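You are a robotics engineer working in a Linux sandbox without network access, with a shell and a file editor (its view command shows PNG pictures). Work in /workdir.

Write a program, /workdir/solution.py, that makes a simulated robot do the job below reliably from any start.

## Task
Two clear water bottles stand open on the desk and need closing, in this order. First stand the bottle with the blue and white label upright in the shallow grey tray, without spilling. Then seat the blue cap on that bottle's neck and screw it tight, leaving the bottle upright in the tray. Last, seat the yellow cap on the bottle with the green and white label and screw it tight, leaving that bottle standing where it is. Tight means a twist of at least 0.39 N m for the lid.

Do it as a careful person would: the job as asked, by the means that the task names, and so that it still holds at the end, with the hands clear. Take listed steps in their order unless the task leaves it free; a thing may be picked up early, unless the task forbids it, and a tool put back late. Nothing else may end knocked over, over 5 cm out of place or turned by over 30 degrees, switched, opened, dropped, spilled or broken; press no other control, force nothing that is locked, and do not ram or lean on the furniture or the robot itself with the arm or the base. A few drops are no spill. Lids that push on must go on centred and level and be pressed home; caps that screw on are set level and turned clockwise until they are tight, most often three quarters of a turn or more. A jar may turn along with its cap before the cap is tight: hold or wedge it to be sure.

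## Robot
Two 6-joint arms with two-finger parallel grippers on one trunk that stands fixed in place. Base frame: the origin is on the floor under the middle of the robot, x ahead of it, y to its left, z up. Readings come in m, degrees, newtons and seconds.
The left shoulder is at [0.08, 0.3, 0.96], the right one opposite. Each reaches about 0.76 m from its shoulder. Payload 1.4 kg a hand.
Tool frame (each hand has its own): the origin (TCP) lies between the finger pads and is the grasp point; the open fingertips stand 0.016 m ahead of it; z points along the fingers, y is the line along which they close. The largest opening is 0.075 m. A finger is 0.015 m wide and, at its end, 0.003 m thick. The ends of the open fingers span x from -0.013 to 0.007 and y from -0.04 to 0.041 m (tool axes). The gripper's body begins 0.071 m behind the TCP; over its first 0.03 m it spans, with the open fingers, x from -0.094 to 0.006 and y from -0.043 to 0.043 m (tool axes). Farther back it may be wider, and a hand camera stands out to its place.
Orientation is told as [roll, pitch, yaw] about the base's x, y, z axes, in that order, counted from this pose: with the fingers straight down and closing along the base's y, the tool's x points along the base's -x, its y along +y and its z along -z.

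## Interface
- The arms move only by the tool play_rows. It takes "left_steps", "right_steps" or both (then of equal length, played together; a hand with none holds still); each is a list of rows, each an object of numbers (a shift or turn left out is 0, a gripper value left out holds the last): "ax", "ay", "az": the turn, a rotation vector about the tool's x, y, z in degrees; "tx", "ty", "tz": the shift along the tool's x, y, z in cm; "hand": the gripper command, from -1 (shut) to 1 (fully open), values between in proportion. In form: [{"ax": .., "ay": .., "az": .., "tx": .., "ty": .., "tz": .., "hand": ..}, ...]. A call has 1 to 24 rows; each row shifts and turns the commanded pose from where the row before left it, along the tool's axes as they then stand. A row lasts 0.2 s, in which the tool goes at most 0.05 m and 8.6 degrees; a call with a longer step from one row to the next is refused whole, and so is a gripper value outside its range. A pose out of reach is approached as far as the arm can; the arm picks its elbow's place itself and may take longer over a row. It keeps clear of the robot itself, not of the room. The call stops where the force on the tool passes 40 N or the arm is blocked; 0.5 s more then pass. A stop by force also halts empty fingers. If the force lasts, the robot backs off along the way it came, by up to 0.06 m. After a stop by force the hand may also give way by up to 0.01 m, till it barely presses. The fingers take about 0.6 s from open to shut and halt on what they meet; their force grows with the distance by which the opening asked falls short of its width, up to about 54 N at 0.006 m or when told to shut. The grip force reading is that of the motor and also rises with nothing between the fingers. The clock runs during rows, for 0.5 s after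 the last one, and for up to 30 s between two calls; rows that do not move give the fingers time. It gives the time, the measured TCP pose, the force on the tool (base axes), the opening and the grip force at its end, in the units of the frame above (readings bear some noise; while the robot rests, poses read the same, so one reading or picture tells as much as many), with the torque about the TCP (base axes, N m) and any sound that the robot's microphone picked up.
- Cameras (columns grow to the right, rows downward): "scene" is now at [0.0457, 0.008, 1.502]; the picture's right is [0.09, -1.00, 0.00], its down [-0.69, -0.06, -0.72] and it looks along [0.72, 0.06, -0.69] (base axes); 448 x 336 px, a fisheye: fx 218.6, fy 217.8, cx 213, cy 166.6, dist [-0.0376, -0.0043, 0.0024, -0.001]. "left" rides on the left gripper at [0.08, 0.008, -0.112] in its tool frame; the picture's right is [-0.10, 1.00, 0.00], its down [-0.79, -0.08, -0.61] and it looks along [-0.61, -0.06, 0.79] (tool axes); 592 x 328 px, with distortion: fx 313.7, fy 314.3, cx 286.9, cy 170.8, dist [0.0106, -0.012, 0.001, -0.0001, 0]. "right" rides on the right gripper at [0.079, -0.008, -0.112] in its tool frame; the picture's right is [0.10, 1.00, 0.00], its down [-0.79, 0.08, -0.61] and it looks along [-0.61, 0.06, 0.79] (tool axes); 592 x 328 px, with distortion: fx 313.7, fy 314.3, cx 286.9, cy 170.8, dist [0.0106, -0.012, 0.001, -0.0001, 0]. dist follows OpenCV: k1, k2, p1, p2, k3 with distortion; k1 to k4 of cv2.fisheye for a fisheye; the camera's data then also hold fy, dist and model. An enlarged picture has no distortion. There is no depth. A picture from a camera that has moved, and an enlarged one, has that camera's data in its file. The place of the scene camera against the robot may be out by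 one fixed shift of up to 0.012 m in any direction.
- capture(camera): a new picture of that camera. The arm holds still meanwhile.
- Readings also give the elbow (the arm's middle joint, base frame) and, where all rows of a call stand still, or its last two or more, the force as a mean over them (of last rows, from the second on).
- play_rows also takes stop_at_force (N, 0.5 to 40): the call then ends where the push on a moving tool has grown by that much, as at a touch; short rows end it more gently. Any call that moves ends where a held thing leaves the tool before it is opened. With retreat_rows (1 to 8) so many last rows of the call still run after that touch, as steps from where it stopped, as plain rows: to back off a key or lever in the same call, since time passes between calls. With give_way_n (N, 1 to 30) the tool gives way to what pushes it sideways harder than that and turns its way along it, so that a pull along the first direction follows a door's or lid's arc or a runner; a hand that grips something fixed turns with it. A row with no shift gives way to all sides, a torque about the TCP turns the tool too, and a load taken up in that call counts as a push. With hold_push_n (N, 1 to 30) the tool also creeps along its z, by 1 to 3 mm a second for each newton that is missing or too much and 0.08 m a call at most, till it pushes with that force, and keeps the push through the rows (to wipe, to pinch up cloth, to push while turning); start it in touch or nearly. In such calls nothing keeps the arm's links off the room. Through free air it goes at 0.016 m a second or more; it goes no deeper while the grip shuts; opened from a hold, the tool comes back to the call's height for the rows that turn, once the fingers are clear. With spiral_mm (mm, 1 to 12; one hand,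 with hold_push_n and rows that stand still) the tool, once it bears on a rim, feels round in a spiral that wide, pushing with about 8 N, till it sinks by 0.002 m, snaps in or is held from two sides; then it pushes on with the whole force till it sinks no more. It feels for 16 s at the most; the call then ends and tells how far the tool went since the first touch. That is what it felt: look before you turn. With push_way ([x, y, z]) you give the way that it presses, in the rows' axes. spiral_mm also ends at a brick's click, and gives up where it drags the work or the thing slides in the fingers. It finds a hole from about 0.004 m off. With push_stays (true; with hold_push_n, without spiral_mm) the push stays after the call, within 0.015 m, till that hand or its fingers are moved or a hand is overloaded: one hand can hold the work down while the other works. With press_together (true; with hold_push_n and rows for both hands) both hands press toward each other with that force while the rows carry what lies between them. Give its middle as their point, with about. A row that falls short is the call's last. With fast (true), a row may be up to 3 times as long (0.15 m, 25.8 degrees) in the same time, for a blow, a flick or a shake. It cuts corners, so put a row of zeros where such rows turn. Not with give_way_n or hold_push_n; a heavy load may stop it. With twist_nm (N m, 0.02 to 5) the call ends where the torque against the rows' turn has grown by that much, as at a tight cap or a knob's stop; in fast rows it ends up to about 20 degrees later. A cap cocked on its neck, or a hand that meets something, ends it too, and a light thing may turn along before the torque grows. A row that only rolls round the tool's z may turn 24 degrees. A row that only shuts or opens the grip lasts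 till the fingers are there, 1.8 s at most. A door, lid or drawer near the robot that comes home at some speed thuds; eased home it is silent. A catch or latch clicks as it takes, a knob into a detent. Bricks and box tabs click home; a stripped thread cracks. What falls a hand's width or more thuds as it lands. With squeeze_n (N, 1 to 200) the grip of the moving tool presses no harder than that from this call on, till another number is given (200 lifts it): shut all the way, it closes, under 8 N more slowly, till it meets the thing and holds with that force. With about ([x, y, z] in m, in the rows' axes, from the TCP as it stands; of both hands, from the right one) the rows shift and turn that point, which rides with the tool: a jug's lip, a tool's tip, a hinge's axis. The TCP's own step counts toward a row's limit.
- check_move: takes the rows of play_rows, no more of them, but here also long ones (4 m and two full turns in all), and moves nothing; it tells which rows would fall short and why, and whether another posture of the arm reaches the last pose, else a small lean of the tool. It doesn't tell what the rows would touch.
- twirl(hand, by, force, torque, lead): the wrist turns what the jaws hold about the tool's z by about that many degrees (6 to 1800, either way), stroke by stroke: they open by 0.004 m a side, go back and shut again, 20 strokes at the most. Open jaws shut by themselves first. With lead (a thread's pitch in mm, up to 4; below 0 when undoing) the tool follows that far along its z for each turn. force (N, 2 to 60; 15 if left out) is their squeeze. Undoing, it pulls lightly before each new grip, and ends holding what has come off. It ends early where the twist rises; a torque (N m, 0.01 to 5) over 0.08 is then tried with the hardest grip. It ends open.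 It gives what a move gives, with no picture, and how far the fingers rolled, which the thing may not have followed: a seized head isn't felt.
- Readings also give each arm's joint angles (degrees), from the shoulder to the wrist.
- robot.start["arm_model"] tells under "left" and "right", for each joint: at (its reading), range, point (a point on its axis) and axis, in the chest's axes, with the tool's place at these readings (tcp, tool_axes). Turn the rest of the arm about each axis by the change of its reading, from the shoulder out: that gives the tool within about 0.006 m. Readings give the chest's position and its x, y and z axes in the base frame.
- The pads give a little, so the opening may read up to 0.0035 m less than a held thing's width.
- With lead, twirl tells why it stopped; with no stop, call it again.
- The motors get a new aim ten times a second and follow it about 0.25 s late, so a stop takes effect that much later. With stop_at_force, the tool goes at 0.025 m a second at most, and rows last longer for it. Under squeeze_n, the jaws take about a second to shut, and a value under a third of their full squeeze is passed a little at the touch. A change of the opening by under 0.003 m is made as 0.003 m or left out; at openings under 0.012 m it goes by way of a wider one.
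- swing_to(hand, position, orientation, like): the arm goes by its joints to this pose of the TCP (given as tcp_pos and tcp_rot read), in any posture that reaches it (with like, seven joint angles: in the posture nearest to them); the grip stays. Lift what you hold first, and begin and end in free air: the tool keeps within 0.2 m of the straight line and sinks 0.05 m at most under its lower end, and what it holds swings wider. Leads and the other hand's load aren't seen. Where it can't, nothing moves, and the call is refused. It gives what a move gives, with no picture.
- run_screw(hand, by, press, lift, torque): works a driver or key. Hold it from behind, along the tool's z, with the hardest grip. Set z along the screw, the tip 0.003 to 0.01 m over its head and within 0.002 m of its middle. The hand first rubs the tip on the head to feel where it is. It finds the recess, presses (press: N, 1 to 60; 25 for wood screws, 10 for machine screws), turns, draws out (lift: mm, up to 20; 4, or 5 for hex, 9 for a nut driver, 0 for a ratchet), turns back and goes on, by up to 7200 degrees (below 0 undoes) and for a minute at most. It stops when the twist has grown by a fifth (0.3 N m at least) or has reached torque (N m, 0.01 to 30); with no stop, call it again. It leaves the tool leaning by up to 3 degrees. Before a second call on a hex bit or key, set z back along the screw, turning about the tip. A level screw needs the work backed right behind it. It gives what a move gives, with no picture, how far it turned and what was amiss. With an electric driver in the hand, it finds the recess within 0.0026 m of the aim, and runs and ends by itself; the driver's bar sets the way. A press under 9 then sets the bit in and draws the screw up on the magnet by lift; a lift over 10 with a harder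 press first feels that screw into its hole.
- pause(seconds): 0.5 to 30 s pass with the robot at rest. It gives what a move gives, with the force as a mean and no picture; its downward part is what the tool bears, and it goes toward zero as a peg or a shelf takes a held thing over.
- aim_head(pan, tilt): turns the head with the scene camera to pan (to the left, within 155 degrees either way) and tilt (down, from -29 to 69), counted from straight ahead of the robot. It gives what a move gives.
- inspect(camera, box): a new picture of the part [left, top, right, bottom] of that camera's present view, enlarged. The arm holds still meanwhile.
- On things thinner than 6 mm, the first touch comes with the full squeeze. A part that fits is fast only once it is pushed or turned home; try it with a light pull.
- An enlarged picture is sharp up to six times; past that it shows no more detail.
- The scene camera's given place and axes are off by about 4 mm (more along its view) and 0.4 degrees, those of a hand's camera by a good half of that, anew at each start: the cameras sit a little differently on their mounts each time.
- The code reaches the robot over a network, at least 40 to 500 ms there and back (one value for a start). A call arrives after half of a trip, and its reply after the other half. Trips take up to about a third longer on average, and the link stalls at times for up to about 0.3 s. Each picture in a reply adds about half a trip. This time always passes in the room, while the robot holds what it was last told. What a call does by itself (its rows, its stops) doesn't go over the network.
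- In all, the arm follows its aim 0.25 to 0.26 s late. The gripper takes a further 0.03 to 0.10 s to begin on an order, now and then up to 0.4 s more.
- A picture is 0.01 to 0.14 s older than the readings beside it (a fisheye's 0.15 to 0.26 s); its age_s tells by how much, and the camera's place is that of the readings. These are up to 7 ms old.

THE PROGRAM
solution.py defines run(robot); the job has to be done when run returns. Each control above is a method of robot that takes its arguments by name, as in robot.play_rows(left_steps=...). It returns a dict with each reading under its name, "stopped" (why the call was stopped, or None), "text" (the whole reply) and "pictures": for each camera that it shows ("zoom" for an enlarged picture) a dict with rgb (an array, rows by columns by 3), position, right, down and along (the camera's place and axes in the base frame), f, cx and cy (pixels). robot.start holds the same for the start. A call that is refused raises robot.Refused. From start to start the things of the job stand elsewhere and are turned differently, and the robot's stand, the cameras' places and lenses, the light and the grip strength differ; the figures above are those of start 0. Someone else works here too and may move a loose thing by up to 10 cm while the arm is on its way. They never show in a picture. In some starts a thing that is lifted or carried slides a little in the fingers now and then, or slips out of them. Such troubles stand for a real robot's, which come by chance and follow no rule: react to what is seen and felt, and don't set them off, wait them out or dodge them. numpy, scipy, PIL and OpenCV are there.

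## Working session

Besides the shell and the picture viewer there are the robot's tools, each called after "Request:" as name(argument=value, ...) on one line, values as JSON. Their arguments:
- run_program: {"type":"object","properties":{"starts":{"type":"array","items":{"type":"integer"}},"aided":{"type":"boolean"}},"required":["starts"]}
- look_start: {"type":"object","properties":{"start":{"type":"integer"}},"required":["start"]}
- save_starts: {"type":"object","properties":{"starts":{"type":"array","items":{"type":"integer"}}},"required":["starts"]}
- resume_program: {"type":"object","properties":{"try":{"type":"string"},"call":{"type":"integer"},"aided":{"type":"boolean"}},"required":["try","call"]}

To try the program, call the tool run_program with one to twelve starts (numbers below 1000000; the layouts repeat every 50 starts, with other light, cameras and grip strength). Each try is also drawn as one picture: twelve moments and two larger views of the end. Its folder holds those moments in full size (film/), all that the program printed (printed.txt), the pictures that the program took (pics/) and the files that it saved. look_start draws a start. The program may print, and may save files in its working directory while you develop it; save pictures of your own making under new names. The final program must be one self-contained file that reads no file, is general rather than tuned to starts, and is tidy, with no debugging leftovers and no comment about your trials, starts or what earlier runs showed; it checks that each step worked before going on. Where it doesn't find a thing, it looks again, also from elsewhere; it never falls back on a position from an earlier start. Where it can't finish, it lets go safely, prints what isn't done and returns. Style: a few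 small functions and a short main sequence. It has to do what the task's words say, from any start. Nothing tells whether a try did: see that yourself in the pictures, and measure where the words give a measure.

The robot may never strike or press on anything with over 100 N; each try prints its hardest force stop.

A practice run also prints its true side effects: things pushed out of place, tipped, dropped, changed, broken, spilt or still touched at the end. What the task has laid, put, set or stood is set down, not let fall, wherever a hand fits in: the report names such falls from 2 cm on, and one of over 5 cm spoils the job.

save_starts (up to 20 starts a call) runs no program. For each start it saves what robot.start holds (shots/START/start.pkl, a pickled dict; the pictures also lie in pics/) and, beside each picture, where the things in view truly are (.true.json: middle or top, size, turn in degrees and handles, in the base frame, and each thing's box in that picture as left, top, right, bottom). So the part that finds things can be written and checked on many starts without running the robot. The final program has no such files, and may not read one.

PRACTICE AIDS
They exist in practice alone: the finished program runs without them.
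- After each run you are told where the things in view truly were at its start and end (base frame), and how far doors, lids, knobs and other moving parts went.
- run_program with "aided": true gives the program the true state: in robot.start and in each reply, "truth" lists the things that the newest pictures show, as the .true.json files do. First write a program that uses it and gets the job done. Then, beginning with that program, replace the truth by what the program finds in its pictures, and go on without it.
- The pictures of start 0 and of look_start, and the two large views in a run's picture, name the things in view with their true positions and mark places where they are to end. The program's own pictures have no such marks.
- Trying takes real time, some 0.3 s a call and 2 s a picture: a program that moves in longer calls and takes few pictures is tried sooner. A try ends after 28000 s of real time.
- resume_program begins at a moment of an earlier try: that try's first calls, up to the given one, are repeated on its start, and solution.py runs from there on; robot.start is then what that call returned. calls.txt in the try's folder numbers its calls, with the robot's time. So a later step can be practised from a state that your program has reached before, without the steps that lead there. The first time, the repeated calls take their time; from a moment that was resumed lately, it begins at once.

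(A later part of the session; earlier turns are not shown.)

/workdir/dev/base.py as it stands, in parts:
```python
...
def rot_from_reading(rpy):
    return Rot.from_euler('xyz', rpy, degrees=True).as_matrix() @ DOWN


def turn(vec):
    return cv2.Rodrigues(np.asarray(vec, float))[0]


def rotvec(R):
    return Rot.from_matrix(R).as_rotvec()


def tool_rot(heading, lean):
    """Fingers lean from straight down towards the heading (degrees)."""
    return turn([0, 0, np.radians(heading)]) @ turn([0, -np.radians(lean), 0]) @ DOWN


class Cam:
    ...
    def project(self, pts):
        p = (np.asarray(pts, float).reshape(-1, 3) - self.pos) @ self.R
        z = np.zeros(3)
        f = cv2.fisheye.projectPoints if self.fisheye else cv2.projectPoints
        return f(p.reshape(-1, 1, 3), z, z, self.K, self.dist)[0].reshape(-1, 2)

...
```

```bash
cd /workdir; cat > dev/kin.py <<'E'

BASE = {'left': np.array([0.06, 0.3, 0.96]), 'right': np.array([0.06, -0.3, 0.96])}
SHOULDER, UPPER, FORE, FORE_BEND, WRIST, HAND, CRANK = 0.02, 0.264, 0.2523, 13.76, 0.0737, 0.167, 0.043
LOW = np.array([-140, -88, 2, -88, -88, -118.0])
HIGH = np.array([140, 118, 175, 88, 88, 118.0])


def joints_for(side, p, R):
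    """Joint angles (heading, shoulder, elbow, wrist pitch, wrist yaw, roll) for a tool pose, or None."""
    w = p - HAND * R[:, 2] - CRANK * R[:, 0] - BASE[side]
    heading = np.arctan2(w[1], w[0])
    L = turn([0, 0, -heading]) @ R
    pitch = np.arctan2(L[0, 2], L[2, 2]) % (2 * np.pi)
    yaw = np.arcsin(np.clip(L[1, 2], -1, 1))
    M = (turn([0, pitch, 0]) @ turn([-yaw, 0, 0])).T @ L
    roll = np.arctan2(M[1, 0], M[0, 0])
    r = np.hypot(w[0], w[1]) - SHOULDER - WRIST * np.sin(pitch)
    h = w[2] - WRIST * np.cos(pitch)
    c = (r * r + h * h - UPPER ** 2 - FORE ** 2) / (2 * UPPER * FORE)
    if abs(c) > 1:
        return None
    bend = np.arccos(c)
    up = np.arctan2(r, h) - np.arctan2(FORE * np.sin(bend), UPPER + FORE * np.cos(bend))
    elbow = bend + np.radians(FORE_BEND)
    return np.degrees([heading, up, elbow, pitch - up - elbow, yaw, roll])


def chain(side, q):
    """Shoulder, elbow, wrist and hand root points and the tool pose for joint angles."""
    heading, up, elbow, pitch, yaw, roll = np.radians(q)
    H = turn([0, 0, heading])
    pts = [BASE[side] + H @ [SHOULDER, 0, 0]]
    for length, a in ((UPPER, up), (FORE, up + elbow - np.radians(FORE_BEND)), (WRIST, up + elbow + pitch)):
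        pts.append(pts[-1] + H @ [length * np.sin(a), 0, length * np.cos(a)])
    R = H @ turn([0, up + elbow + pitch, 0]) @ turn([-yaw, 0, 0]) @ turn([0, 0, roll])
    return pts, pts[-1] + HAND * R[:, 2] + CRANK * R[:, 0], R


def slack(q):
    return -99 if q is None else min((q - LOW).min(), (HIGH - q).min(), q[2] - FORE_BEND)
E
cat > dev/t1.py <<'E'
import sys,pickle; 
exec(open('dev/base.py').read()); exec(open('dev/kin.py').read())
np.set_printoptions(precision=3,suppress=True,linewidth=200)
for s in (0,3,16):
  d=pickle.load(open(f'shots/{s}/start.pkl','rb'))
  for h in BASE:
    R=rot_from_reading(d[h+'_tcp_rot']);p=np.array(d[h+'_tcp_pos'])
    q=joints_for(h,p,R);print(q,d[h+'_joint angles']); _,p2,R2=chain(h,q); print(p2-p,np.abs(R2-R).max())
E
python3 dev/t1.py
cat > dev/e1.py <<'E'

import pickle
np.set_printoptions(precision=4,suppress=True,linewidth=200)
def rows_between(p0,R0,poses):
    rows=[]
    for p,R in poses:
        t=R0.T@(p-p0)*100; a=np.degrees(rotvec(R0.T@R))
        rows.append(dict(tx=t[0],ty=t[1],tz=t[2],ax=a[0],ay=a[1],az=a[2])); p0,R0=p,R
    return [{k:float(v) for k,v in r.items()} for r in rows]
def pose(r,h): return np.array(r[h+'_tcp_pos']),rot_from_reading(r[h+'_tcp_rot'])
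def run(robot):
    r=robot.start
    print([m for m in dir(robot) if not m.startswith('_')])
    cmd={}; steps={}
    for h in BASE:
        p,R=pose(r,h); q=joints_for(h,p,R)
        q1=q+[0,-35,0,0,0,0]
        ps=[chain(h,q+(q1-q)*t)[1:] for t in np.linspace(0,1,11)[1:]]
        steps[h+'_steps']=rows_between(p,R,ps); cmd[h]=ps[-1]
    r=robot.play_rows(**steps); print(r['text']); print(r.keys(), r['pictures'].keys()); print(cmd)
    r=robot.play_rows(left_steps=[{'tx':0}]*2,right_steps=[{'tx':0}]*2); print(r['text'])
    r=robot.play_rows(left_steps=[{'tx':0}]*2,right_steps=[{'tx':0}]*2); print(r['text'])
    r=robot.aim_head(pan=0,tilt=55); print(r['text'],r['pictures'].keys())
    r=robot.capture(camera='scene'); print(r['text']); cam=Cam(r['pictures']['scene'])
    T=r['truth']; print(type(T)); print(T)
    r=robot.inspect(camera='scene',box=[100,90,320,250]); print(r['text']); print({k:(v if k!='rgb' else v.shape) for k,v in r['pictures']['zoom'].items()})
    for c,w in (([0.607,0.088,0.866],40),([0.53,0.276,0.866],40),([0.53,-0.16,0.766],37),([0.63,-.24,0.766],20),([0.607,0.088,0.96],20)):
        u,v=cam.project(c)[0]
        r=robot.inspect(camera='scene',box=[int(u-w),int(v-w*.75),int(u+w),int(v+w*.75)]); print({k:(v if k!='rgb' else v.shape) for k,v in r['pictures']['zoom'].items()})
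    r=robot.capture(camera='left')
    r=robot.inspect(camera='left',box=[150,50,450,250]); print({k:(v if k!='rgb' else v.shape) for k,v in r['pictures']['zoom'].items()})
E
cat dev/base.py dev/kin.py dev/e1.py > solution.py
```

```text
[ 0.277 26.283 93.4   59.915  0.398  0.277] [-0.3, 26.5, 0.0, 93.2, 59.9, 90.4, -0.2]
[-0.  0.  0.] 5.551115123125783e-16
[ 0.16  26.346 93.445 59.508 -0.297 -0.24 ] [0.1, 26.6, 0.0, 93.2, 59.5, 90.3, -0.3]
[-0.  0.  0.] 2.0816681711721685e-16
[ -0.211   7.649 118.471  53.779   0.4     0.189] [0.3, 7.9, 0.0, 118.3, 53.7, 90.4, -0.2]
[-0.  0. -0.] 5.065392549852277e-16
[ 0.068 26.593 93.606 60.603  0.395 -0.332] [0.0, 26.8, 0.0, 93.3, 60.6, 89.6, -0.3]
[ 0. -0.  0.] 1.196959198423997e-16
[-0.052 51.315 50.286 77.4   -0.304  0.248] [0.1, 51.8, 0.0, 49.5, 77.7, 89.7, -0.3]
[-0. -0.  0.] 2.220446049250313e-16
[-0.232 26.561 93.634 60.503 -0.403 -0.232] [-0.2, 26.8, 0.0, 93.3, 60.5, 90.4, -0.3]
[ 0.  0. -0.] 3.95516952522712e-16
```

Request:
run_program(starts=[0], aided=true)

```text
start 0: the program ran to its end; ended at 7 s after 13 calls; force stops 0; side effects: none; picture: runs/004_start0/film.png
truly, at the start (base frame, m): water bottle middle [0.607, 0.088, 0.866], turned -7.0 degrees; grey battery tray top [0.53, -0.16, 0.763], turned 0.0 degrees; water bottle middle [0.53, 0.276, 0.866], turned -46.0 degrees; grey battery tray middle [0.53, -0.16, 0.766], turned 0.0 degrees; lid middle [0.63, -0.24, 0.766], turned -90.0 degrees; green practice board middle [0.745, -0.085, 0.774], turned -90.0 degrees; steel board holder middle [0.745, -0.085, 0.767], turned -90.0 degrees; soldering iron middle [0.811, -0.205, 0.799], turned -90.0 degrees; soldering iron rest middle [0.81, -0.19, 0.783], turned -90.0 degrees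; top desk drawer middle [0.635, -0.569, 0.618], slid to 0.0 (shut 0.0, open 0.36)
truly, at the end (base frame, m): water bottle middle [0.607, 0.088, 0.866], turned -7.0 degrees; grey battery tray top [0.53, -0.16, 0.763], turned 0.0 degrees; water bottle middle [0.53, 0.276, 0.866], turned -46.0 degrees; grey battery tray middle [0.53, -0.16, 0.766], turned 0.0 degrees; lid middle [0.63, 0.23, 0.766], turned -90.0 degrees; lid middle [0.63, -0.24, 0.766], turned -90.0 degrees
truly, parts that move: top desk drawer slides from 0 (shut) to 360 (open) mm: 0 at the start, 0 to 0 on the way, 0 at the end
ttle', 'centre': [0.607, 0.088, 0.866], 'size': [0.064, 0.064, 0.213], 'yaw': -7.0, 'tilt': 0, 'foot_top_z': [0.76, 0.973]}, {'name': 'grey battery tray', 'top': [0.53, -0.16, 0.763], 'size': [0.136, 0.068], 'yaw': 0.0}, {'name': 'water bottle', 'centre': [0.53, 0.276, 0.866], 'size': [0.064, 0.064, 0.213], 'yaw': -46.0, 'tilt': 0, 'foot_top_z': [0.76, 0.973]}, {'name': 'grey battery tray', 'centre': [0.53, -0.16, 0.766], 'size': [0.15, 0.08, 0.012], 'yaw': 0.0, 'tilt': 0, 'foot_top_z': [0.76, 0.772]}, {'name': 'lid', 'centre': [0.63, -0.24, 0.766], 'size': [0.032, 0.032, 0.013], 'yaw': -90.0, 'tilt': 0, 'foot_top_z': [0.76, 0.773]}]
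1.72 times; it has an f, cx and cy of its own
{'position': array([ 0.0338, -0.0001,  1.4849]), 'right': array([-0.0011, -1.    ,  0.    ]), 'down': array([-0.8183,  0.0009, -0.5748]), 'along': array([ 0.5748, -0.0006, -0.8183]), 'f': 375.9, 'cx': 231.3, 'cy': 215.9, 'age_s': 0.187, 'rgb': (448, 448, 3)}
{'position': array([ 0.0338, -0.0001,  1.4849]), 'right': array([-0.0011, -1.    ,  0.    ]), 'down': array([-0.8183,  0.0009, -0.5748]), 'along': array([ 0.5748, -0.0006, -0.8183]), 'f': 1157.2, 'cx': 354.8, 'cy': 391.2, 'age_s': 0.197, 'rgb': (448, 448, 3)}
{'position': array([ 0.0338, -0.0001,  1.4849]), 'right': array([-0.0011, -1.    ,  0.    ]), 'down': array([-0.8183,  0.0009, -0.5748]), 'along': array([ 0.5748, -0.0006, -0.8183]), 'f': 1028.1, 'cx': 609.3, 'cy': 297.5, 'age_s': 0.195, 'rgb': (448, 448, 3)}
{'position': array([ 0.0338, -0.0001,  1.4849]), 'right': array([-0.0011, -1.    ,  0.    ]), 'down': array([-0.8183,  0.0009, -0.5748]), 'along': array([ 0.5748, -0.0006, -0.8183]), 'f': 1252.0, 'cx': -11.9, 'cy': 215.2, 'age_s': 0.215, 'rgb': (448, 448, 3)}
{'position': array([ 0.0338, -0.0001,  1.4849]), 'right': array([-0.0011, -1.    ,  0.    ]), 'down': array([-0.8183,  0.0009, -0.5748]), 'along': array([ 0.5748, -0.0006, -0.8183]), 'f': 1671.3, 'cx': -205.9, 'cy': 365.5, 'age_s': 0.202, 'rgb': (448, 448, 3)}
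{'position': array([ 0.0338, -0.0001,  1.4849]), 'right': array([-0.0011, -1.    ,  0.    ]), 'down': array([-0.8183,  0.0009, -0.5748]), 'along': array([ 0.5748, -0.0006, -0.8183]), 'f': 1671.3, 'cx': 423.3, 'cy': 602.0, 'age_s': 0.19, 'rgb': (448, 448, 3)}
{'position': array([0.2506, 0.3098, 1.1266]), 'right': array([0.0697, 0.9955, 0.0644]), 'down': array([ 0.2949, -0.0822,  0.9519]), 'along': array([ 0.9529, -0.0473, -0.2994]), 'f': 516.1, 'cx': 274.3, 'cy': 198.3, 'age_s': 0.028, 'rgb': (328, 592, 3)}
```

```bash
cd /workdir; ls runs/004_start0 runs/004_start0/pics; cut -c1-400 runs/004_start0/printed.txt | grep -v "^{'position'" | head -110; cat runs/004_start0/calls.txt
```

```text
runs/004_start0:
calls.txt
film
film.png
pics
printed.txt
solution.py

runs/004_start0/pics:
000_left.json
000_left.png
000_right.json
000_right.png
000_scene.json
000_scene.png
006_scene.json
006_scene.png
007_zoom.json
007_zoom.png
008_zoom.json
008_zoom.png
009_zoom.json
009_zoom.png
010_zoom.json
010_zoom.png
011_zoom.json
011_zoom.png
012_zoom.json
012_zoom.png
013_left.json
013_left.png
014_zoom.json
014_zoom.png
['Refused', 'start']
clock: 2.6
left_tcp_pos: [0.3804, 0.3039, 1.0806]
left_tcp_rot: [0.6, -35.0, 0.1]
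left_wrist_force: [2.8, -0.6, 3.9]
left_moment: [0.04, 0.08, -0.02]
left_gripper_width: 0.075
left_gripper_force: 0.1
left_joint angles: [-0.4, -8.7, 0.0, 93.6, 60.1, 90.5, -0.2]
left_elbow: [0.04, 0.3001, 1.221]
right_tcp_pos: [0.3854, -0.3003, 1.0825]
right_tcp_rot: [-0.4, -35.5, 0.7]
right_wrist_force: [-0.4, 0.9, -0.8]
right_moment: [0.0, -0.01, -0.04]
right_gripper_width: 0.075
right_gripper_force: 0.0
right_joint angles: [0.0, -8.0, 0.0, 92.7, 59.8, 90.1, -0.5]
right_elbow: [0.0429, -0.3, 1.2209]
left joints allow a turn about the tool's z of: [120.0, -120.0]
right joints allow a turn about the tool's z of: [120.0, -120.0]
chest position: [0.0001, 0.0, 0.9601]
chest axes: [[1.0, 0.0, -0.0001], [0.0, 1.0, 0.0], [0.0001, 0.0, 1.0]]
head pan, tilt: [5.0, 43.6]
dict_keys(['stopped', 'text', 'clock', 'left_tcp_pos', 'left_tcp_rot', 'left_wrist_force', 'left_moment', 'left_gripper_width', 'left_gripper_force', 'left_joint angles', 'left_elbow', 'right_tcp_pos', 'right_tcp_rot', 'right_wrist_force', 'right_moment', 'right_gripper_width', 'right_gripper_force', 'right_joint angles', 'right_elbow', "left joints allow a turn about the tool's z of", "right join
{'left': (array([0.3828, 0.3029, 1.0823]), array([[-0.8151, -0.0049,  0.5793],
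       [ 0.0009,  1.    ,  0.0097],
       [-0.5793,  0.0085, -0.8151]])), 'right': (array([ 0.3844, -0.3001,  1.0825]), array([[-0.8121, -0.0032,  0.5836],
       [-0.0065,  1.    , -0.0036],
       [-0.5835, -0.0067, -0.8121]]))}
clock: 3.6
left_tcp_pos: [0.3804, 0.3039, 1.0806]
left_tcp_rot: [0.7, -35.0, 0.1]
left_wrist_force: [2.2, 0.1, 1.9]
left_mean force: [2.44, 0.12, 2.3]
left_moment: [0.05, 0.07, -0.01]
left_gripper_width: 0.075
left_gripper_force: 0.2
left_joint angles: [-0.4, -8.7, 0.0, 93.6, 60.1, 90.5, -0.2]
left_elbow: [0.04, 0.3001, 1.221]
right_tcp_pos: [0.3853, -0.3, 1.0826]
right_tcp_rot: [-0.4, -35.5, 0.7]
right_wrist_force: [1.6, 0.1, 0.8]
right_mean force: [1.69, 0.05, 1.45]
right_moment: [0.01, 0.02, 0.0]
right_gripper_width: 0.075
right_gripper_force: 0.1
right_joint angles: [0.1, -8.0, 0.0, 92.7, 59.8, 90.1, -0.5]
right_elbow: [0.0429, -0.3, 1.2209]
left joints allow a turn about the tool's z of: [120.0, -120.0]
right joints allow a turn about the tool's z of: [120.0, -120.0]
chest position: [-0.0, 0.0, 0.9601]
chest axes: [[1.0, 0.0, 0.0], [0.0, 1.0, 0.0], [0.0, 0.0, 1.0]]
head pan, tilt: [5.0, 43.6]
clock: 4.6
left_tcp_pos: [0.3804, 0.3039, 1.0806]
left_tcp_rot: [0.7, -35.0, 0.1]
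left_wrist_force: [2.4, -0.4, 2.3]
left_mean force: [2.21, -0.33, 2.45]
left_moment: [0.0, 0.08, -0.03]
left_gripper_width: 0.075
left_gripper_force: 0.2
left_joint angles: [-0.4, -8.7, 0.0, 93.6, 60.1, 90.5, -0.2]
left_elbow: [0.04, 0.3001, 1.221]
right_tcp_pos: [0.3853, -0.3, 1.0826]
right_tcp_rot: [-0.4, -35.5, 0.7]
right_wrist_force: [1.6, -0.3, 1.7]
right_mean force: [1.72, -0.09, 1.69]
right_moment: [0.02, 0.03, 0.02]
right_gripper_width: 0.075
right_gripper_force: 0.0
right_joint angles: [0.1, -8.0, 0.0, 92.7, 59.8, 90.1, -0.5]
right_elbow: [0.0429, -0.3, 1.2209]
left joints allow a turn about the tool's z of: [120.0, -120.0]
right joints allow a turn about the tool's z of: [120.0, -120.0]
chest position: [-0.0, 0.0, 0.9601]
chest axes: [[1.0, 0.0, 0.0], [0.0, 1.0, 0.0], [0.0, 0.0, 1.0]]
head pan, tilt: [5.0, 43.6]
clock: 5.8
left_tcp_pos: [0.3803, 0.3039, 1.0805]
left_tcp_rot: [0.7, -35.0, 0.1]
left_wrist_force: [1.5, -0.3, 2.4]
left_moment: [0.01, 0.05, 0.02]
left_gripper_width: 0.075
left_gripper_force: 0.0
left_joint angles: [-0.4, -8.7, 0.0, 93.6, 60.1, 90.5, -0.2]
left_elbow: [0.04, 0.3001, 1.221]
right_tcp_pos: [0.3853, -0.3, 1.0825]
right_tcp_rot: [-0.4, -35.5, 0.7]
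right_wrist_force: [1.2, -0.2, 2.1]
right_moment: [0.04, 0.02, 0.0]
right_gripper_width: 0.075
right_gripper_force: 0.1
right_joint angles: [0.1, -8.0, 0.0, 92.7, 59.8, 90.1, -0.5]
right_elbow: [0.0429, -0.3, 1.2209]
chest position: [-0.0, 0.0, 0.9601]
chest axes: [[1.0, 0.0, 0.0], [0.0, 1.0, 0.0], [0.0, 0.0, 1.0]]
head pan, tilt: [-0.1, 54.9] dict_keys([])
taken
<class 'list'>
[{'name': 'water bottle', 'centre': [0.607, 0.088, 0.866], 'size': [0.064, 0.064, 0.213], 'yaw': -7.0, 'tilt': 0, 'foot_top_z': [0.76, 0.973]}, {'name': 'grey battery tray', 'top': [0.53, -0.16, 0.763], 'size': [0.136, 0.068], 'yaw': 0.0}, {'name': 'water bottle', 'centre': [0.53, 0.276, 0.866], 'size': [0.064, 0.064, 0.213], 'yaw': -46.0, 'tilt': 0, 'foot_top_z': [0.76, 0.973]}, {'name': 'grey ba
1.72 times; it has an f, cx and cy of its own
1 2.6 s play_rows
2 3.6 s play_rows
3 4.6 s play_rows
4 5.8 s aim_head
5 5.9 s capture
6 6.0 s inspect
7 6.1 s inspect
8 6.2 s inspect
9 6.4 s inspect
10 6.5 s inspect
11 6.6 s inspect
12 6.7 s capture
13 6.8 s inspect
```

View /workdir/runs/004_start0/film.png

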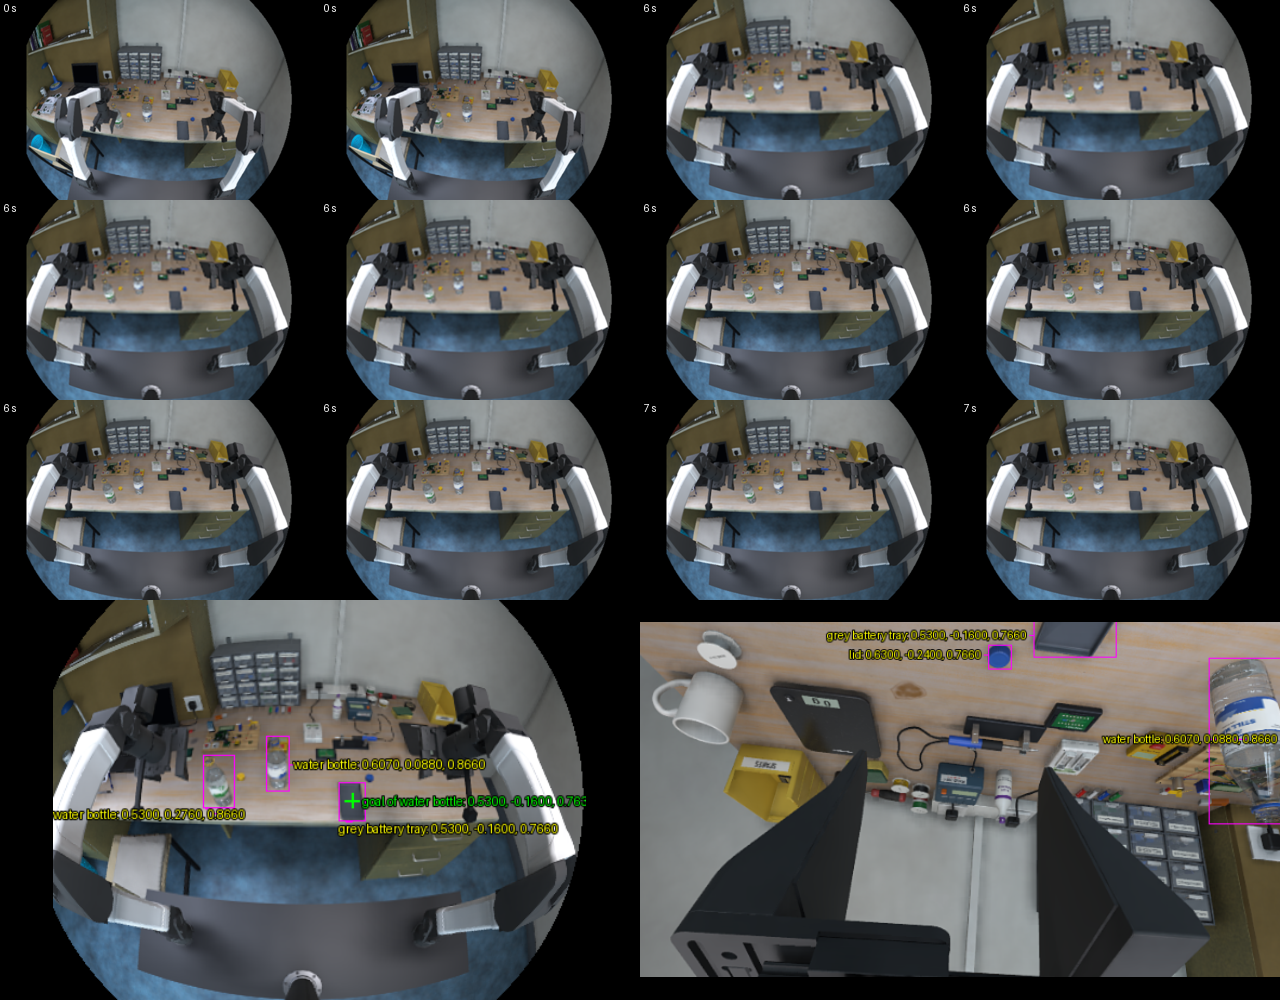

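```bash
cd /workdir; cat > dev/mont.py <<'E'
import sys
from PIL import Image, ImageDraw
out,cols,*fs=sys.argv[1:]
cols=int(cols); ims=[Image.open(f).convert('RGB') for f in fs]
w=max(i.width for i in ims);h=max(i.height for i in ims)
W=Image.new('RGB',(w*cols,h*((len(ims)+cols-1)//cols)))
for k,i in enumerate(ims):
    ImageDraw.Draw(i).text((3,3),fs[k].split('/')[-1],fill=(255,255,0))
    W.paste(i,(w*(k%cols),h*(k//cols)))
W.save(out)
E
python3 dev/mont.py m.png 3 runs/004_start0/pics/0{07,08,09,10,11,12}_zoom.png
```

```text
(no output)
```

View /workdir/m.png

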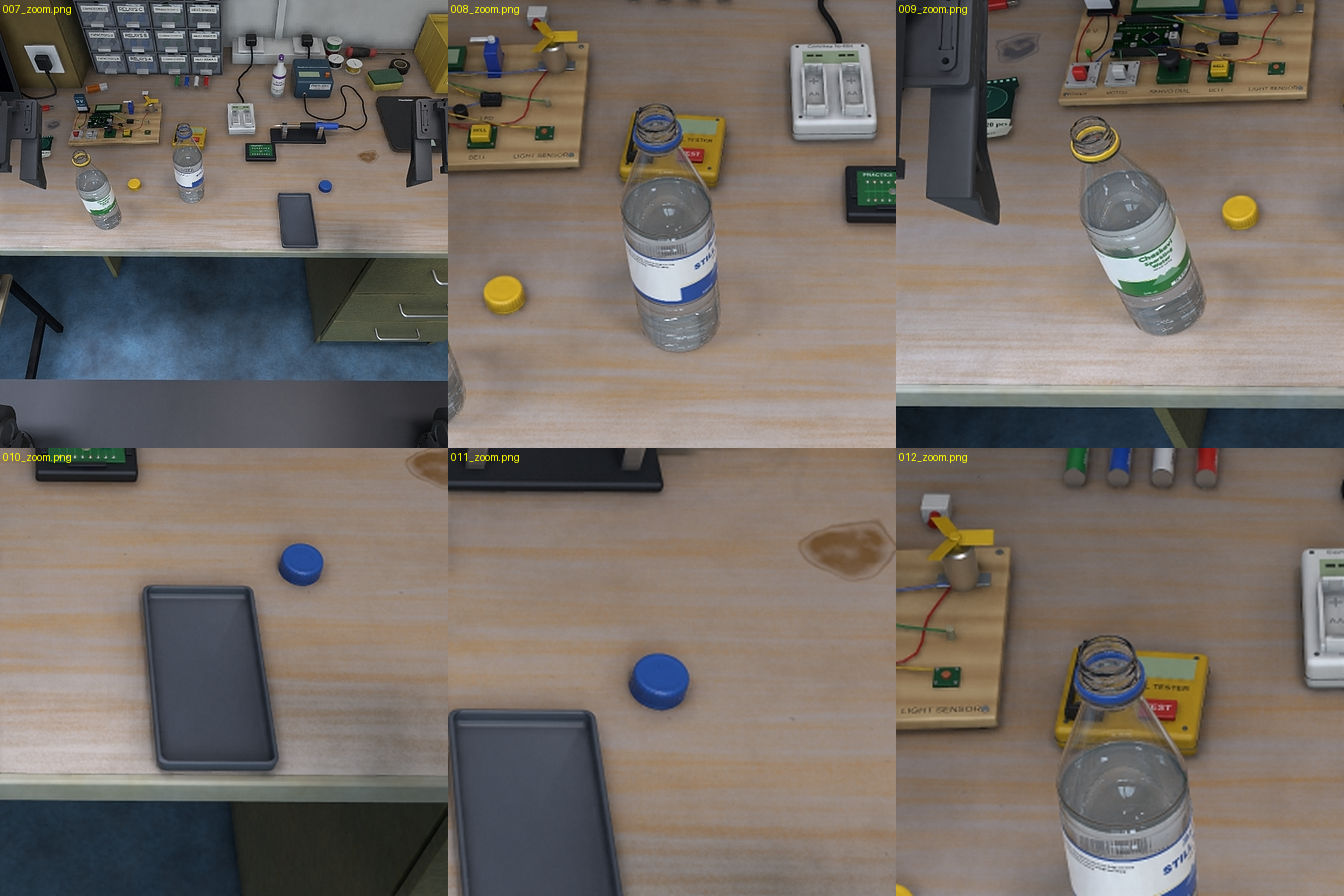

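```bash
cd /workdir; cat > dev/layouts.py <<'E'
import json
LAY={}
for s in range(30):
    b=[];tray=None
    for c in ['scene','left','right']:
        for t in json.load(open(f'/workdir/shots/{s}/pics/000_{c}.true.json'))['things']:
            if t['name']=='water bottle' and t['centre'][:2] not in b: b.append(t['centre'][:2])
            if t['name']=='grey battery tray' and 'top' in t: tray=t['top'][:2]
    b.sort(key=lambda p:p[1])
    LAY[s]=dict(blue=b[0],green=b[1],tray=tray,bcap=[tray[0]+.1,tray[1]-.08],ycap=[tray[0]+.1,tray[1]+.39])
E
cat > dev/t2.py <<'E'
exec(open('dev/base.py').read()); exec(open('dev/kin.py').read()); exec(open('dev/layouts.py').read())
def rng(side,xy,z,lean):
    b=np.degrees(np.arctan2(xy[1]-BASE[side][1],xy[0]-.06))
    ok=[h for h in range(-130,131,3) if slack(joints_for(side,np.r_[xy,z],tool_rot(b+h,lean)))>4]
    return f'{min(ok):4d}..{max(ok):3d}' if ok else '    -    '
for s in (0,1,2,4,6,7,9,13,16,20,28):
    L=LAY[s]
    print(s,L)
    for nm,side,xy,z,leans in (('capB','right',L['tray'],.975,(0,15,25,35,45,60)),('capY','left',L['green'],.975,(0,15,25,35,45,60)),('pickB','right',L['bcap'],.775,(0,15,25,35,45,60)),('pickY','left',L['ycap'],.775,(0,15,25,35,45,60)),
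        ('holdB','left',L['tray'],.87,(50,60,70,80,90)),('holdG','right',L['green'],.87,(50,60,70,80,90)),('getB L','left',L['blue'],.87,(50,60,70,80,90))):
        print('   ',nm,'%.2f'%np.hypot(xy[0]-.06,xy[1]-BASE[side][1]),'%4d'%np.degrees(np.arctan2(xy[1]-BASE[side][1],xy[0]-.06)),' | '.join(rng(side,xy,z,l) for l in leans))
E
python3 dev/t2.py
```

```text
0 {'blue': [0.607, 0.088], 'green': [0.53, 0.276], 'tray': [0.53, -0.16], 'bcap': [0.63, -0.24], 'ycap': [0.63, 0.23]}
    capB 0.49   16     -     |     -     |  -58.. 56 |  -67.. 68 |  -70.. 71 |  -73.. 74
    capY 0.47   -2     -     |  -40.. 38 |  -67.. 65 |  -73.. 71 |  -73.. 74 |  -76.. 74
    pickB 0.57    6     -     |     -     |  -49.. 47 |  -64.. 65 |  -67.. 68 |  -70.. 71
    pickY 0.57   -7     -     |     -     |  -46.. 47 |  -64.. 62 |  -67.. 68 |  -70.. 71
    holdB 0.66  -44  -31.. 32 |  -46.. 44 |  -52.. 53 |  -58.. 59 |  -64.. 65
    holdG 0.74   50     -     |     -     |  -10..  8 |  -25.. 26 |  -31.. 29
    getB L 0.59  -21  -61.. 62 |  -64.. 65 |  -67.. 68 |  -70.. 71 |  -67.. 65
1 {'blue': [0.494, -0.066], 'green': [0.398, 0.071], 'tray': [0.43, -0.16], 'bcap': [0.53, -0.24], 'ycap': [0.53, 0.23]}
    capB 0.40   20 -118..119 |  -91.. 92 |  -88.. 86 |  -85.. 83 |  -82.. 83 |  -79.. 77
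    capY 0.41  -34 -118..119 |  -88.. 86 |  -85.. 86 |  -82.. 83 |  -82.. 80 |  -76.. 77
    pickB 0.47    7 -118..116 | -112..113 | -106..107 | -103..101 |  -97.. 95 |  -85.. 86
    pickY 0.48   -8 -118..116 | -112..113 | -106..107 | -103..101 |  -97.. 95 |  -85.. 86
    holdB 0.59  -51  -61.. 59 |  -64.. 65 |  -67.. 68 |  -70.. 68 |  -67.. 65
    holdG 0.50   47  -82.. 83 |  -79.. 80 |  -76.. 77 |  -73.. 74 |  -64.. 62
    getB L 0.57  -40  -67.. 68 |  -70.. 68 |  -70.. 71 |  -70.. 71 |  -64.. 65
2 {'blue': [0.576, -0.053], 'green': [0.523, 0.037], 'tray': [0.48, -0.21], 'bcap': [0.58, -0.29], 'ycap': [0.58, 0.18000000000000002]}
    capB 0.43   12 -118..119 |  -76.. 74 |  -79.. 80 |  -79.. 80 |  -79.. 80 |  -76.. 77
    capY 0.53  -29     -     |     -     |   -7..  8 |  -52.. 53 |  -61.. 62 |  -70.. 68
    pickB 0.52    1 -118..116 | -112..113 |  -97.. 95 |  -91.. 89 |  -85.. 86 |  -82.. 83
    pickY 0.53  -12 -118..116 |  -85.. 86 |  -85.. 86 |  -85.. 83 |  -82.. 83 |  -79.. 80
    holdB 0.66  -50  -28.. 29 |  -43.. 44 |  -52.. 53 |  -58.. 59 |  -64.. 62
    holdG 0.57   36  -64.. 65 |  -67.. 68 |  -70.. 71 |  -70.. 71 |  -67.. 65
    getB L 0.63  -34  -46.. 47 |  -55.. 56 |  -61.. 62 |  -67.. 65 |  -67.. 68
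4 {'blue': [0.633, 0.148], 'green': [0.505, 0.327], 'tray': [0.48, -0.11], 'bcap': [0.58, -0.19], 'ycap': [0.58, 0.28]}
    capB 0.46   24     -     |  -52.. 50 |  -70.. 71 |  -73.. 74 |  -76.. 77 |  -76.. 74
    capY 0.45    3     -     |  -64.. 65 |  -76.. 74 |  -76.. 77 |  -76.. 77 |  -76.. 77
    pickB 0.53   11 -118..116 |  -91.. 92 |  -88.. 86 |  -85.. 86 |  -82.. 83 |  -79.. 80
    pickY 0.52   -2 -118..116 | -112..113 |  -97.. 95 |  -91.. 89 |  -85.. 86 |  -82.. 83
    holdB 0.59  -44  -61.. 62 |  -64.. 65 |  -67.. 68 |  -70.. 71 |  -67.. 65
    holdG 0.77   54     -     |     -     |     -     |     -     |  -13.. 11
    getB L 0.59  -14  -58.. 59 |  -64.. 65 |  -67.. 68 |  -70.. 68 |  -67.. 65
6 {'blue': [0.442, -0.001], 'green': [0.393, 0.115], 'tray': [0.38, -0.21], 'bcap': [0.48, -0.29], 'ycap': [0.48, 0.18000000000000002]}
    capB 0.33   15 -118..119 | -112..113 |  -97.. 98 |  -91.. 89 |  -85.. 86 |  -79.. 77
    capY 0.38  -29 -118..119 |  -97.. 98 |  -91.. 89 |  -85.. 86 |  -82.. 83 |  -79.. 77
    pickB 0.42    1 -118..119 | -112..113 | -106..107 | -100..101 |  -94.. 95 |  -85.. 83
    pickY 0.44  -15 -118..119 | -112..113 | -106..107 | -100..101 |  -94.. 95 |  -85.. 86
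    holdB 0.60  -57  -55.. 56 |  -61.. 62 |  -64.. 65 |  -67.. 68 |  -67.. 65
    holdG 0.53   51  -76.. 77 |  -76.. 77 |  -76.. 74 |  -73.. 74 |  -64.. 65
    getB L 0.49  -38  -85.. 86 |  -82.. 83 |  -79.. 77 |  -73.. 74 |  -64.. 62
7 {'blue': [0.505, 0.068], 'green': [0.457, 0.325], 'tray': [0.43, -0.11], 'bcap': [0.53, -0.19], 'ycap': [0.53, 0.28]}
    capB 0.42   27 -118..119 |  -82.. 83 |  -82.. 83 |  -82.. 83 |  -79.. 80 |  -76.. 77
    capY 0.40    3 -118..119 |  -91.. 92 |  -88.. 86 |  -85.. 83 |  -82.. 83 |  -79.. 77
    pickB 0.48   13 -118..116 | -112..113 | -106..107 | -103..101 |  -97.. 95 |  -88.. 86
    pickY 0.47   -2 -118..116 | -112..113 | -106..107 | -103..101 |  -97.. 95 |  -85.. 86
    holdB 0.55  -47  -70.. 71 |  -73.. 74 |  -73.. 74 |  -73.. 71 |  -64.. 65
    holdG 0.74   57     -     |     -     |  -13.. 14 |  -28.. 29 |  -31.. 32
    getB L 0.50  -27  -82.. 83 |  -79.. 80 |  -76.. 77 |  -73.. 74 |  -64.. 62
9 {'blue': [0.552, 0.018], 'green': [0.414, 0.086], 'tray': [0.38, -0.16], 'bcap': [0.48, -0.24], 'ycap': [0.48, 0.23]}
    capB 0.35   23 -118..119 | -109..110 |  -97.. 95 |  -88.. 89 |  -85.. 83 |  -79.. 77
    capY 0.41  -31 -118..119 |  -85.. 83 |  -82.. 83 |  -82.. 83 |  -79.. 80 |  -76.. 77
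    pickB 0.42    8 -118..119 | -112..113 | -106..107 | -100..101 |  -94.. 95 |  -85.. 86
    pickY 0.43   -9 -118..119 | -112..113 | -106..107 | -100..101 |  -94.. 95 |  -85.. 86
    holdB 0.56  -55  -70.. 68 |  -70.. 71 |  -73.. 71 |  -73.. 71 |  -64.. 65
    holdG 0.52   47  -79.. 77 |  -76.. 77 |  -76.. 77 |  -73.. 74 |  -64.. 65
    getB L 0.57  -29  -67.. 68 |  -70.. 71 |  -70.. 71 |  -70.. 71 |  -64.. 65
13 {'blue': [0.512, -0.049], 'green': [0.355, 0.204], 'tray': [0.38, -0.21], 'bcap': [0.48, -0.29], 'ycap': [0.48, 0.18000000000000002]}
    capB 0.33   15 -118..119 | -112..113 |  -97.. 98 |  -91.. 89 |  -85.. 86 |  -79.. 77
    capY 0.31  -18 -121..119 | -112..110 | -100..101 |  -91.. 92 |  -85.. 86 |  -76.. 77
    pickB 0.42    1 -118..119 | -112..113 | -106..107 | -100..101 |  -94.. 95 |  -85.. 83
    pickY 0.44  -15 -118..119 | -112..113 | -106..107 | -100..101 |  -94.. 95 |  -85.. 86
    holdB 0.60  -57  -55.. 56 |  -61.. 62 |  -64.. 65 |  -67.. 68 |  -67.. 65
    holdG 0.58   59  -61.. 62 |  -67.. 65 |  -67.. 68 |  -70.. 71 |  -67.. 65
    getB L 0.57  -37  -67.. 65 |  -70.. 68 |  -70.. 71 |  -70.. 71 |  -67.. 65
16 {'blue': [0.469, 0.127], 'green': [0.401, 0.251], 'tray': [0.38, -0.16], 'bcap': [0.48, -0.24], 'ycap': [0.48, 0.23]}
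    capB 0.35   23 -118..119 | -109..110 |  -97.. 95 |  -88.. 89 |  -85.. 83 |  -79.. 77
    capY 0.34   -8 -118..119 | -109..110 |  -97.. 95 |  -91.. 89 |  -85.. 86 |  -79.. 77
    pickB 0.42    8 -118..119 | -112..113 | -106..107 | -100..101 |  -94.. 95 |  -85.. 86
    pickY 0.43   -9 -118..119 | -112..113 | -106..107 | -100..101 |  -94.. 95 |  -85.. 86
    holdB 0.56  -55  -70.. 68 |  -70.. 71 |  -73.. 71 |  -73.. 71 |  -64.. 65
    holdG 0.65   58  -37.. 38 |  -49.. 50 |  -55.. 56 |  -61.. 62 |  -67.. 68
    getB L 0.44  -22  -91.. 89 |  -85.. 86 |  -79.. 80 |  -73.. 71 |  -61.. 62
20 {'blue': [0.606, -0.034], 'green': [0.5, 0.018], 'tray': [0.48, -0.21], 'bcap': [0.58, -0.29], 'ycap': [0.58, 0.18000000000000002]}
    capB 0.43   12 -118..119 |  -76.. 74 |  -79.. 80 |  -79.. 80 |  -79.. 80 |  -76.. 77
    capY 0.52  -32     -     |     -     |  -31.. 32 |  -58.. 56 |  -64.. 65 |  -70.. 71
    pickB 0.52    1 -118..116 | -112..113 |  -97.. 95 |  -91.. 89 |  -85.. 86 |  -82.. 83
    pickY 0.53  -12 -118..116 |  -85.. 86 |  -85.. 86 |  -85.. 83 |  -82.. 83 |  -79.. 80
    holdB 0.66  -50  -28.. 29 |  -43.. 44 |  -52.. 53 |  -58.. 59 |  -64.. 62
    holdG 0.54   35  -73.. 74 |  -76.. 74 |  -73.. 74 |  -73.. 74 |  -64.. 65
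    getB L 0.64  -31  -40.. 41 |  -52.. 50 |  -58.. 59 |  -64.. 62 |  -67.. 68
28 {'blue': [0.585, 0.027], 'green': [0.469, 0.058], 'tray': [0.48, -0.11], 'bcap': [0.58, -0.19], 'ycap': [0.58, 0.28]}
    capB 0.46   24     -     |  -52.. 50 |  -70.. 71 |  -73.. 74 |  -76.. 77 |  -76.. 74
    capY 0.48  -30     -     |  -31.. 32 |  -64.. 65 |  -70.. 71 |  -73.. 74 |  -73.. 74
    pickB 0.53   11 -118..116 |  -91.. 92 |  -88.. 86 |  -85.. 86 |  -82.. 83 |  -79.. 80
    pickY 0.52   -2 -118..116 | -112..113 |  -97.. 95 |  -91.. 89 |  -85.. 86 |  -82.. 83
    holdB 0.59  -44  -61.. 62 |  -64.. 65 |  -67.. 68 |  -70.. 71 |  -67.. 65
    holdG 0.54   41  -73.. 74 |  -73.. 74 |  -73.. 74 |  -73.. 74 |  -64.. 65
    getB L 0.59  -27  -58.. 59 |  -64.. 65 |  -67.. 68 |  -70.. 68 |  -67.. 65
```

```bash
cd /workdir; cat > dev/util.py <<'E'

import pickle
np.set_printoptions(precision=4,suppress=True,linewidth=200)
def rows_between(p0,R0,poses):
    rows=[]
    for p,R in poses:
        t=R0.T@(p-p0)*100; a=np.degrees(rotvec(R0.T@R))
        rows.append(dict(tx=t[0],ty=t[1],tz=t[2],ax=a[0],ay=a[1],az=a[2])); p0,R0=p,R
    return [{k:float(v) for k,v in r.items()} for r in rows]
def pose(r,h): return np.array(r[h+'_tcp_pos']),rot_from_reading(r[h+'_tcp_rot'])
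LOG=[]
class Rig:
    def __init__(s,robot):
        s.robot=robot; s.r=robot.start; s.cmd={h:pose(s.r,h) for h in BASE}
    def play(s,h,poses,hand=None,**kw):
        rows=rows_between(*s.cmd[h],poses)
        if hand is not None: rows[0]['hand']=hand
        for i in range(0,len(rows),24):
            s.r=s.robot.play_rows(**{h+'_steps':rows[i:i+24]},**kw)
            if s.r['stopped']:
                print('STOP',s.r['stopped']); s.cmd[h]=pose(s.r,h); return False
        s.cmd[h]=poses[-1]; return True
    def line(s,h,p,R=None,step=0.025,ang=6,**kw):
        p0,R0=s.cmd[h]; p=np.array(p,float); R=R0 if R is None else R; v=rotvec(R0.T@R)
        n=max(1,int(np.ceil(max(np.linalg.norm(p-p0)/step,np.degrees(np.linalg.norm(v))/ang))))
        return s.play(h,[(p0+(p-p0)*k/n,R0@turn(v*k/n)) for k in range(1,n+1)],**kw)
    def jmove(s,h,q1):
        q=joints_for(h,*s.cmd[h]); n=4
        while True:
            ps=[chain(h,q+(q1-q)*t)[1:] for t in np.linspace(0,1,n+1)]
            if all(np.linalg.norm(a[0]-b[0])<.035 and np.linalg.norm(rotvec(a[1].T@b[1]))<.12 for a,b in zip(ps,ps[1:])): break
            n+=1
        return s.play(h,ps[1:])
    def goto(s,h,p,R): return s.jmove(h,joints_for(h,np.array(p,float),R))
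    def rise(s):
        for h in BASE: s.jmove(h,joints_for(h,*s.cmd[h])+[0,-35,0,0,0,0])
    def grip(s,h,v,**kw):
        s.r=s.robot.play_rows(**{h+'_steps':[{'hand':v}]},**kw)
        print('grip',h,s.r[h+'_gripper_width'],s.r[h+'_gripper_force'],s.r['stopped'])
    def err(s,h,tag=''):
        p,R=pose(s.r,h); print(tag,h,'t=%.1f'%s.r['clock'],'p',p,'dp',np.round(1000*(p-s.cmd[h][0]),1),'dR',np.round(np.degrees(rotvec(R@s.cmd[h][1].T)),1),'F',s.r[h+'_wrist_force'],'M',s.r[h+'_moment'],'w',s.r[h+'_gripper_width'])
    def keep(s,r,key,tag):
        LOG.append(dict(tag=tag,pic=r['pictures'][key],truth=r.get('truth'),read={k:v for k,v in s.r.items() if k not in('pictures','truth','text')}))
        return Cam(r['pictures'][key])
    def snap(s,c,tag=''):
        s.last=s.robot.capture(camera=c); cam=s.keep(s.last,c,tag)
        if c=='scene': s.scene=cam
        return cam
    def zoom(s,c,box,tag=''):
        s.last=s.robot.inspect(camera=c,box=[int(v) for v in box]); return s.keep(s.last,'zoom',tag)
    def look(s,p,w=37,tag=''):
        u,v=s.scene.project(p)[0]; return s.zoom('scene',[u-w,v-w,u+w,v+w],tag)
    def truth(s):
        for t in s.last['truth']:
            if t['name'] in('water bottle','lid') or t['name'].endswith('tray') and 'centre' in t: print('   T',{k:v for k,v in t.items() if k!='size'})
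def dump(): pickle.dump(LOG,open('log.pkl','wb'))
E
cat > dev/e2.py <<'E'
def run(robot):
    g=Rig(robot); g.rise()
    robot.aim_head(pan=0,tilt=50); robot.pause(seconds=1); g.snap('scene')
    h='right'
    for hd,ln in ((90,60),(0,70)):
        g.goto(h,[0.42,-0.02,1.12],tool_rot(hd,ln)); g.err(h,'view')
        g.look(g.cmd[h][0]-0.09*g.cmd[h][1][:,2],60,'gripper')
    g.goto(h,[0.42,-0.02,1.12],tool_rot(80,90)@turn([0,0,np.pi/2])); g.err(h,'view')
    g.look(g.cmd[h][0]-0.09*g.cmd[h][1][:,2],60,'gripper')
    g.goto(h,[0.48,-0.16,1.02],tool_rot(16,35)); g.err(h,'pose')
    print(robot.check_move(right_steps=[{'tx':0.1}])['text'])
    for ax in range(3):
        for sg in (1,-1):
            for k in range(5):
                g.line(h,g.cmd[h][0]+sg*0.001*np.eye(3)[ax]); g.err(h,f'step {ax} {sg}')
    dump()
E
cat dev/base.py dev/kin.py dev/util.py dev/e2.py > solution.py
```

```text
(no output)
```

Request:
run_program(starts=[0], aided=true)

```text
start 0: the program ran to its end; ended at 47 s after 43 calls; force stops 0; side effects: none; picture: runs/005_start0/film.png
truly, at the start (base frame, m): water bottle middle [0.607, 0.088, 0.866], turned -7.0 degrees; grey battery tray top [0.53, -0.16, 0.763], turned 0.0 degrees; water bottle middle [0.53, 0.276, 0.866], turned -46.0 degrees; grey battery tray middle [0.53, -0.16, 0.766], turned 0.0 degrees; lid middle [0.63, -0.24, 0.766], turned -90.0 degrees; green practice board middle [0.745, -0.085, 0.774], turned -90.0 degrees; steel board holder middle [0.745, -0.085, 0.767], turned -90.0 degrees; soldering iron middle [0.811, -0.205, 0.799], turned -90.0 degrees; soldering iron rest middle [0.81, -0.19, 0.783], turned -90.0 degrees; top desk drawer middle [0.635, -0.569, 0.618], slid to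 0.0 (shut 0.0, open 0.36)
truly, at the end (base frame, m): water bottle middle [0.607, 0.088, 0.866], turned -7.0 degrees; grey battery tray top [0.53, -0.16, 0.763], turned 0.0 degrees; water bottle middle [0.53, 0.276, 0.866], turned -46.0 degrees; grey battery tray middle [0.53, -0.16, 0.766], turned 0.0 degrees; lid middle [0.63, -0.24, 0.766], turned -90.0 degrees; green practice board middle [0.745, -0.085, 0.774], turned -90.0 degrees; steel board holder middle [0.745, -0.085, 0.767], turned -90.0 degrees; lid middle [0.63, 0.23, 0.766], turned -90.0 degrees; soldering iron middle [0.811, -0.205, 0.799], turned -90.0 degrees; soldering iron rest middle [0.81, -0.19, 0.783], turned -90.0 degrees
truly, parts that move: top desk drawer slides from 0 (shut) to 360 (open) mm: 0 at the start, 0 to 0 on the way, 0 at the end
3.5 p [ 0.482  -0.1577  1.0197] dp [ 2.  -0.7 -0.3] dR [ 0.3 -0.   0. ] F [0.4, -0.6, -0.8] M [0.01, -0.06, 0.03] w 0.075
step 1 1 right t=34.3 p [ 0.4816 -0.1571  1.0197] dp [ 1.6 -1.1 -0.3] dR [ 0.3 -0.  -0. ] F [0.4, -0.4, 0.3] M [0.07, -0.05, 0.01] w 0.075
step 1 1 right t=35.1 p [ 0.4812 -0.1553  1.0197] dp [ 1.2 -0.3 -0.3] dR [ 0.3 -0.   0.1] F [-0.4, -0.5, -0.6] M [0.04, -0.04, 0.05] w 0.075
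step 1 -1 right t=35.9 p [ 0.4814 -0.1559  1.0197] dp [ 1.4  0.1 -0.3] dR [ 0.3 -0.1 -0. ] F [1.6, 0.4, 0.6] M [0.02, -0.03, 0.05] w 0.075
step 1 -1 right t=36.7 p [ 0.4815 -0.1563  1.0197] dp [ 1.5  0.7 -0.3] dR [ 0.3 -0.  -0. ] F [1.5, 0.6, 0.1] M [0.04, -0.01, 0.04] w 0.075
step 1 -1 right t=37.5 p [ 0.4816 -0.1573  1.0199] dp [ 1.6  0.7 -0.1] dR [ 0.3 -0.  -0.1] F [2.8, 0.7, 0.4] M [0.02, -0.01, 0.04] w 0.075
step 1 -1 right t=38.2 p [ 0.4812 -0.1579  1.019 ] dp [ 1.2  1.1 -1. ] dR [ 0.2  0.1 -0.2] F [2.9, 2.2, 1.5] M [-0.01, -0.05, -0.04] w 0.075
step 1 -1 right t=39.0 p [ 0.4812 -0.158   1.0189] dp [ 1.2  2.  -1.1] dR [ 0.2  0.1 -0.2] F [1.8, 1.1, 1.0] M [0.02, 0.01, -0.04] w 0.075
step 2 1 right t=39.8 p [ 0.4812 -0.1581  1.0189] dp [ 1.2  1.9 -2.1] dR [ 0.2  0.1 -0.2] F [1.0, 0.7, -0.6] M [0.03, 0.0, -0.05] w 0.075
step 2 1 right t=40.6 p [ 0.4808 -0.1581  1.0187] dp [ 0.8  1.9 -3.3] dR [ 0.2  0.3 -0.2] F [0.7, 0.7, -1.3] M [0.07, -0.1, 0.0] w 0.075
step 2 1 right t=41.4 p [ 0.4805 -0.1581  1.0192] dp [ 0.5  1.9 -3.8] dR [ 0.2  0.4 -0.2] F [-2.5, 0.2, -2.0] M [0.03, -0.07, -0.01] w 0.075
step 2 1 right t=42.2 p [ 0.4799 -0.1591  1.0193] dp [-0.1  0.9 -4.7] dR [ 0.1  0.5 -0.2] F [-2.2, -0.9, -3.6] M [0.0, -0.08, -0.04] w 0.075
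step 2 1 right t=43.0 p [ 0.4797 -0.1586  1.0201] dp [-0.3  1.4 -4.9] dR [ 0.1  0.5 -0.2] F [-1.8, 0.1, -2.2] M [0.03, -0.05, -0.01] w 0.075
step 2 -1 right t=43.8 p [ 0.4797 -0.1586  1.0202] dp [-0.3  1.4 -3.8] dR [ 0.1  0.5 -0.2] F [0.4, 0.3, -1.2] M [0.04, -0.03, -0.06] w 0.075
step 2 -1 right t=44.6 p [ 0.4797 -0.1587  1.0202] dp [-0.3  1.3 -2.8] dR [ 0.1  0.5 -0.2] F [2.1, 0.1, 0.2] M [-0.01, 0.02, -0.01] w 0.075
step 2 -1 right t=45.4 p [ 0.4798 -0.1587  1.0202] dp [-0.2  1.3 -1.8] dR [ 0.1  0.5 -0.2] F [2.6, 1.1, 1.1] M [0.01, 0.06, -0.02] w 0.075
step 2 -1 right t=46.2 p [ 0.4794 -0.1592  1.0187] dp [-0.6  0.8 -2.3] dR [ 0.1  0.5 -0.2] F [-0.9, -0.1, -0.8] M [-0.02, 0.05, -0.09] w 0.075
step 2 -1 right t=46.9 p [ 0.4794 -0.1591  1.0188] dp [-0.6  0.9 -1.2] dR [ 0.1  0.5 -0.2] F [1.5, 1.7, 1.3] M [-0.01, 0.03, -0.04] w 0.075
```

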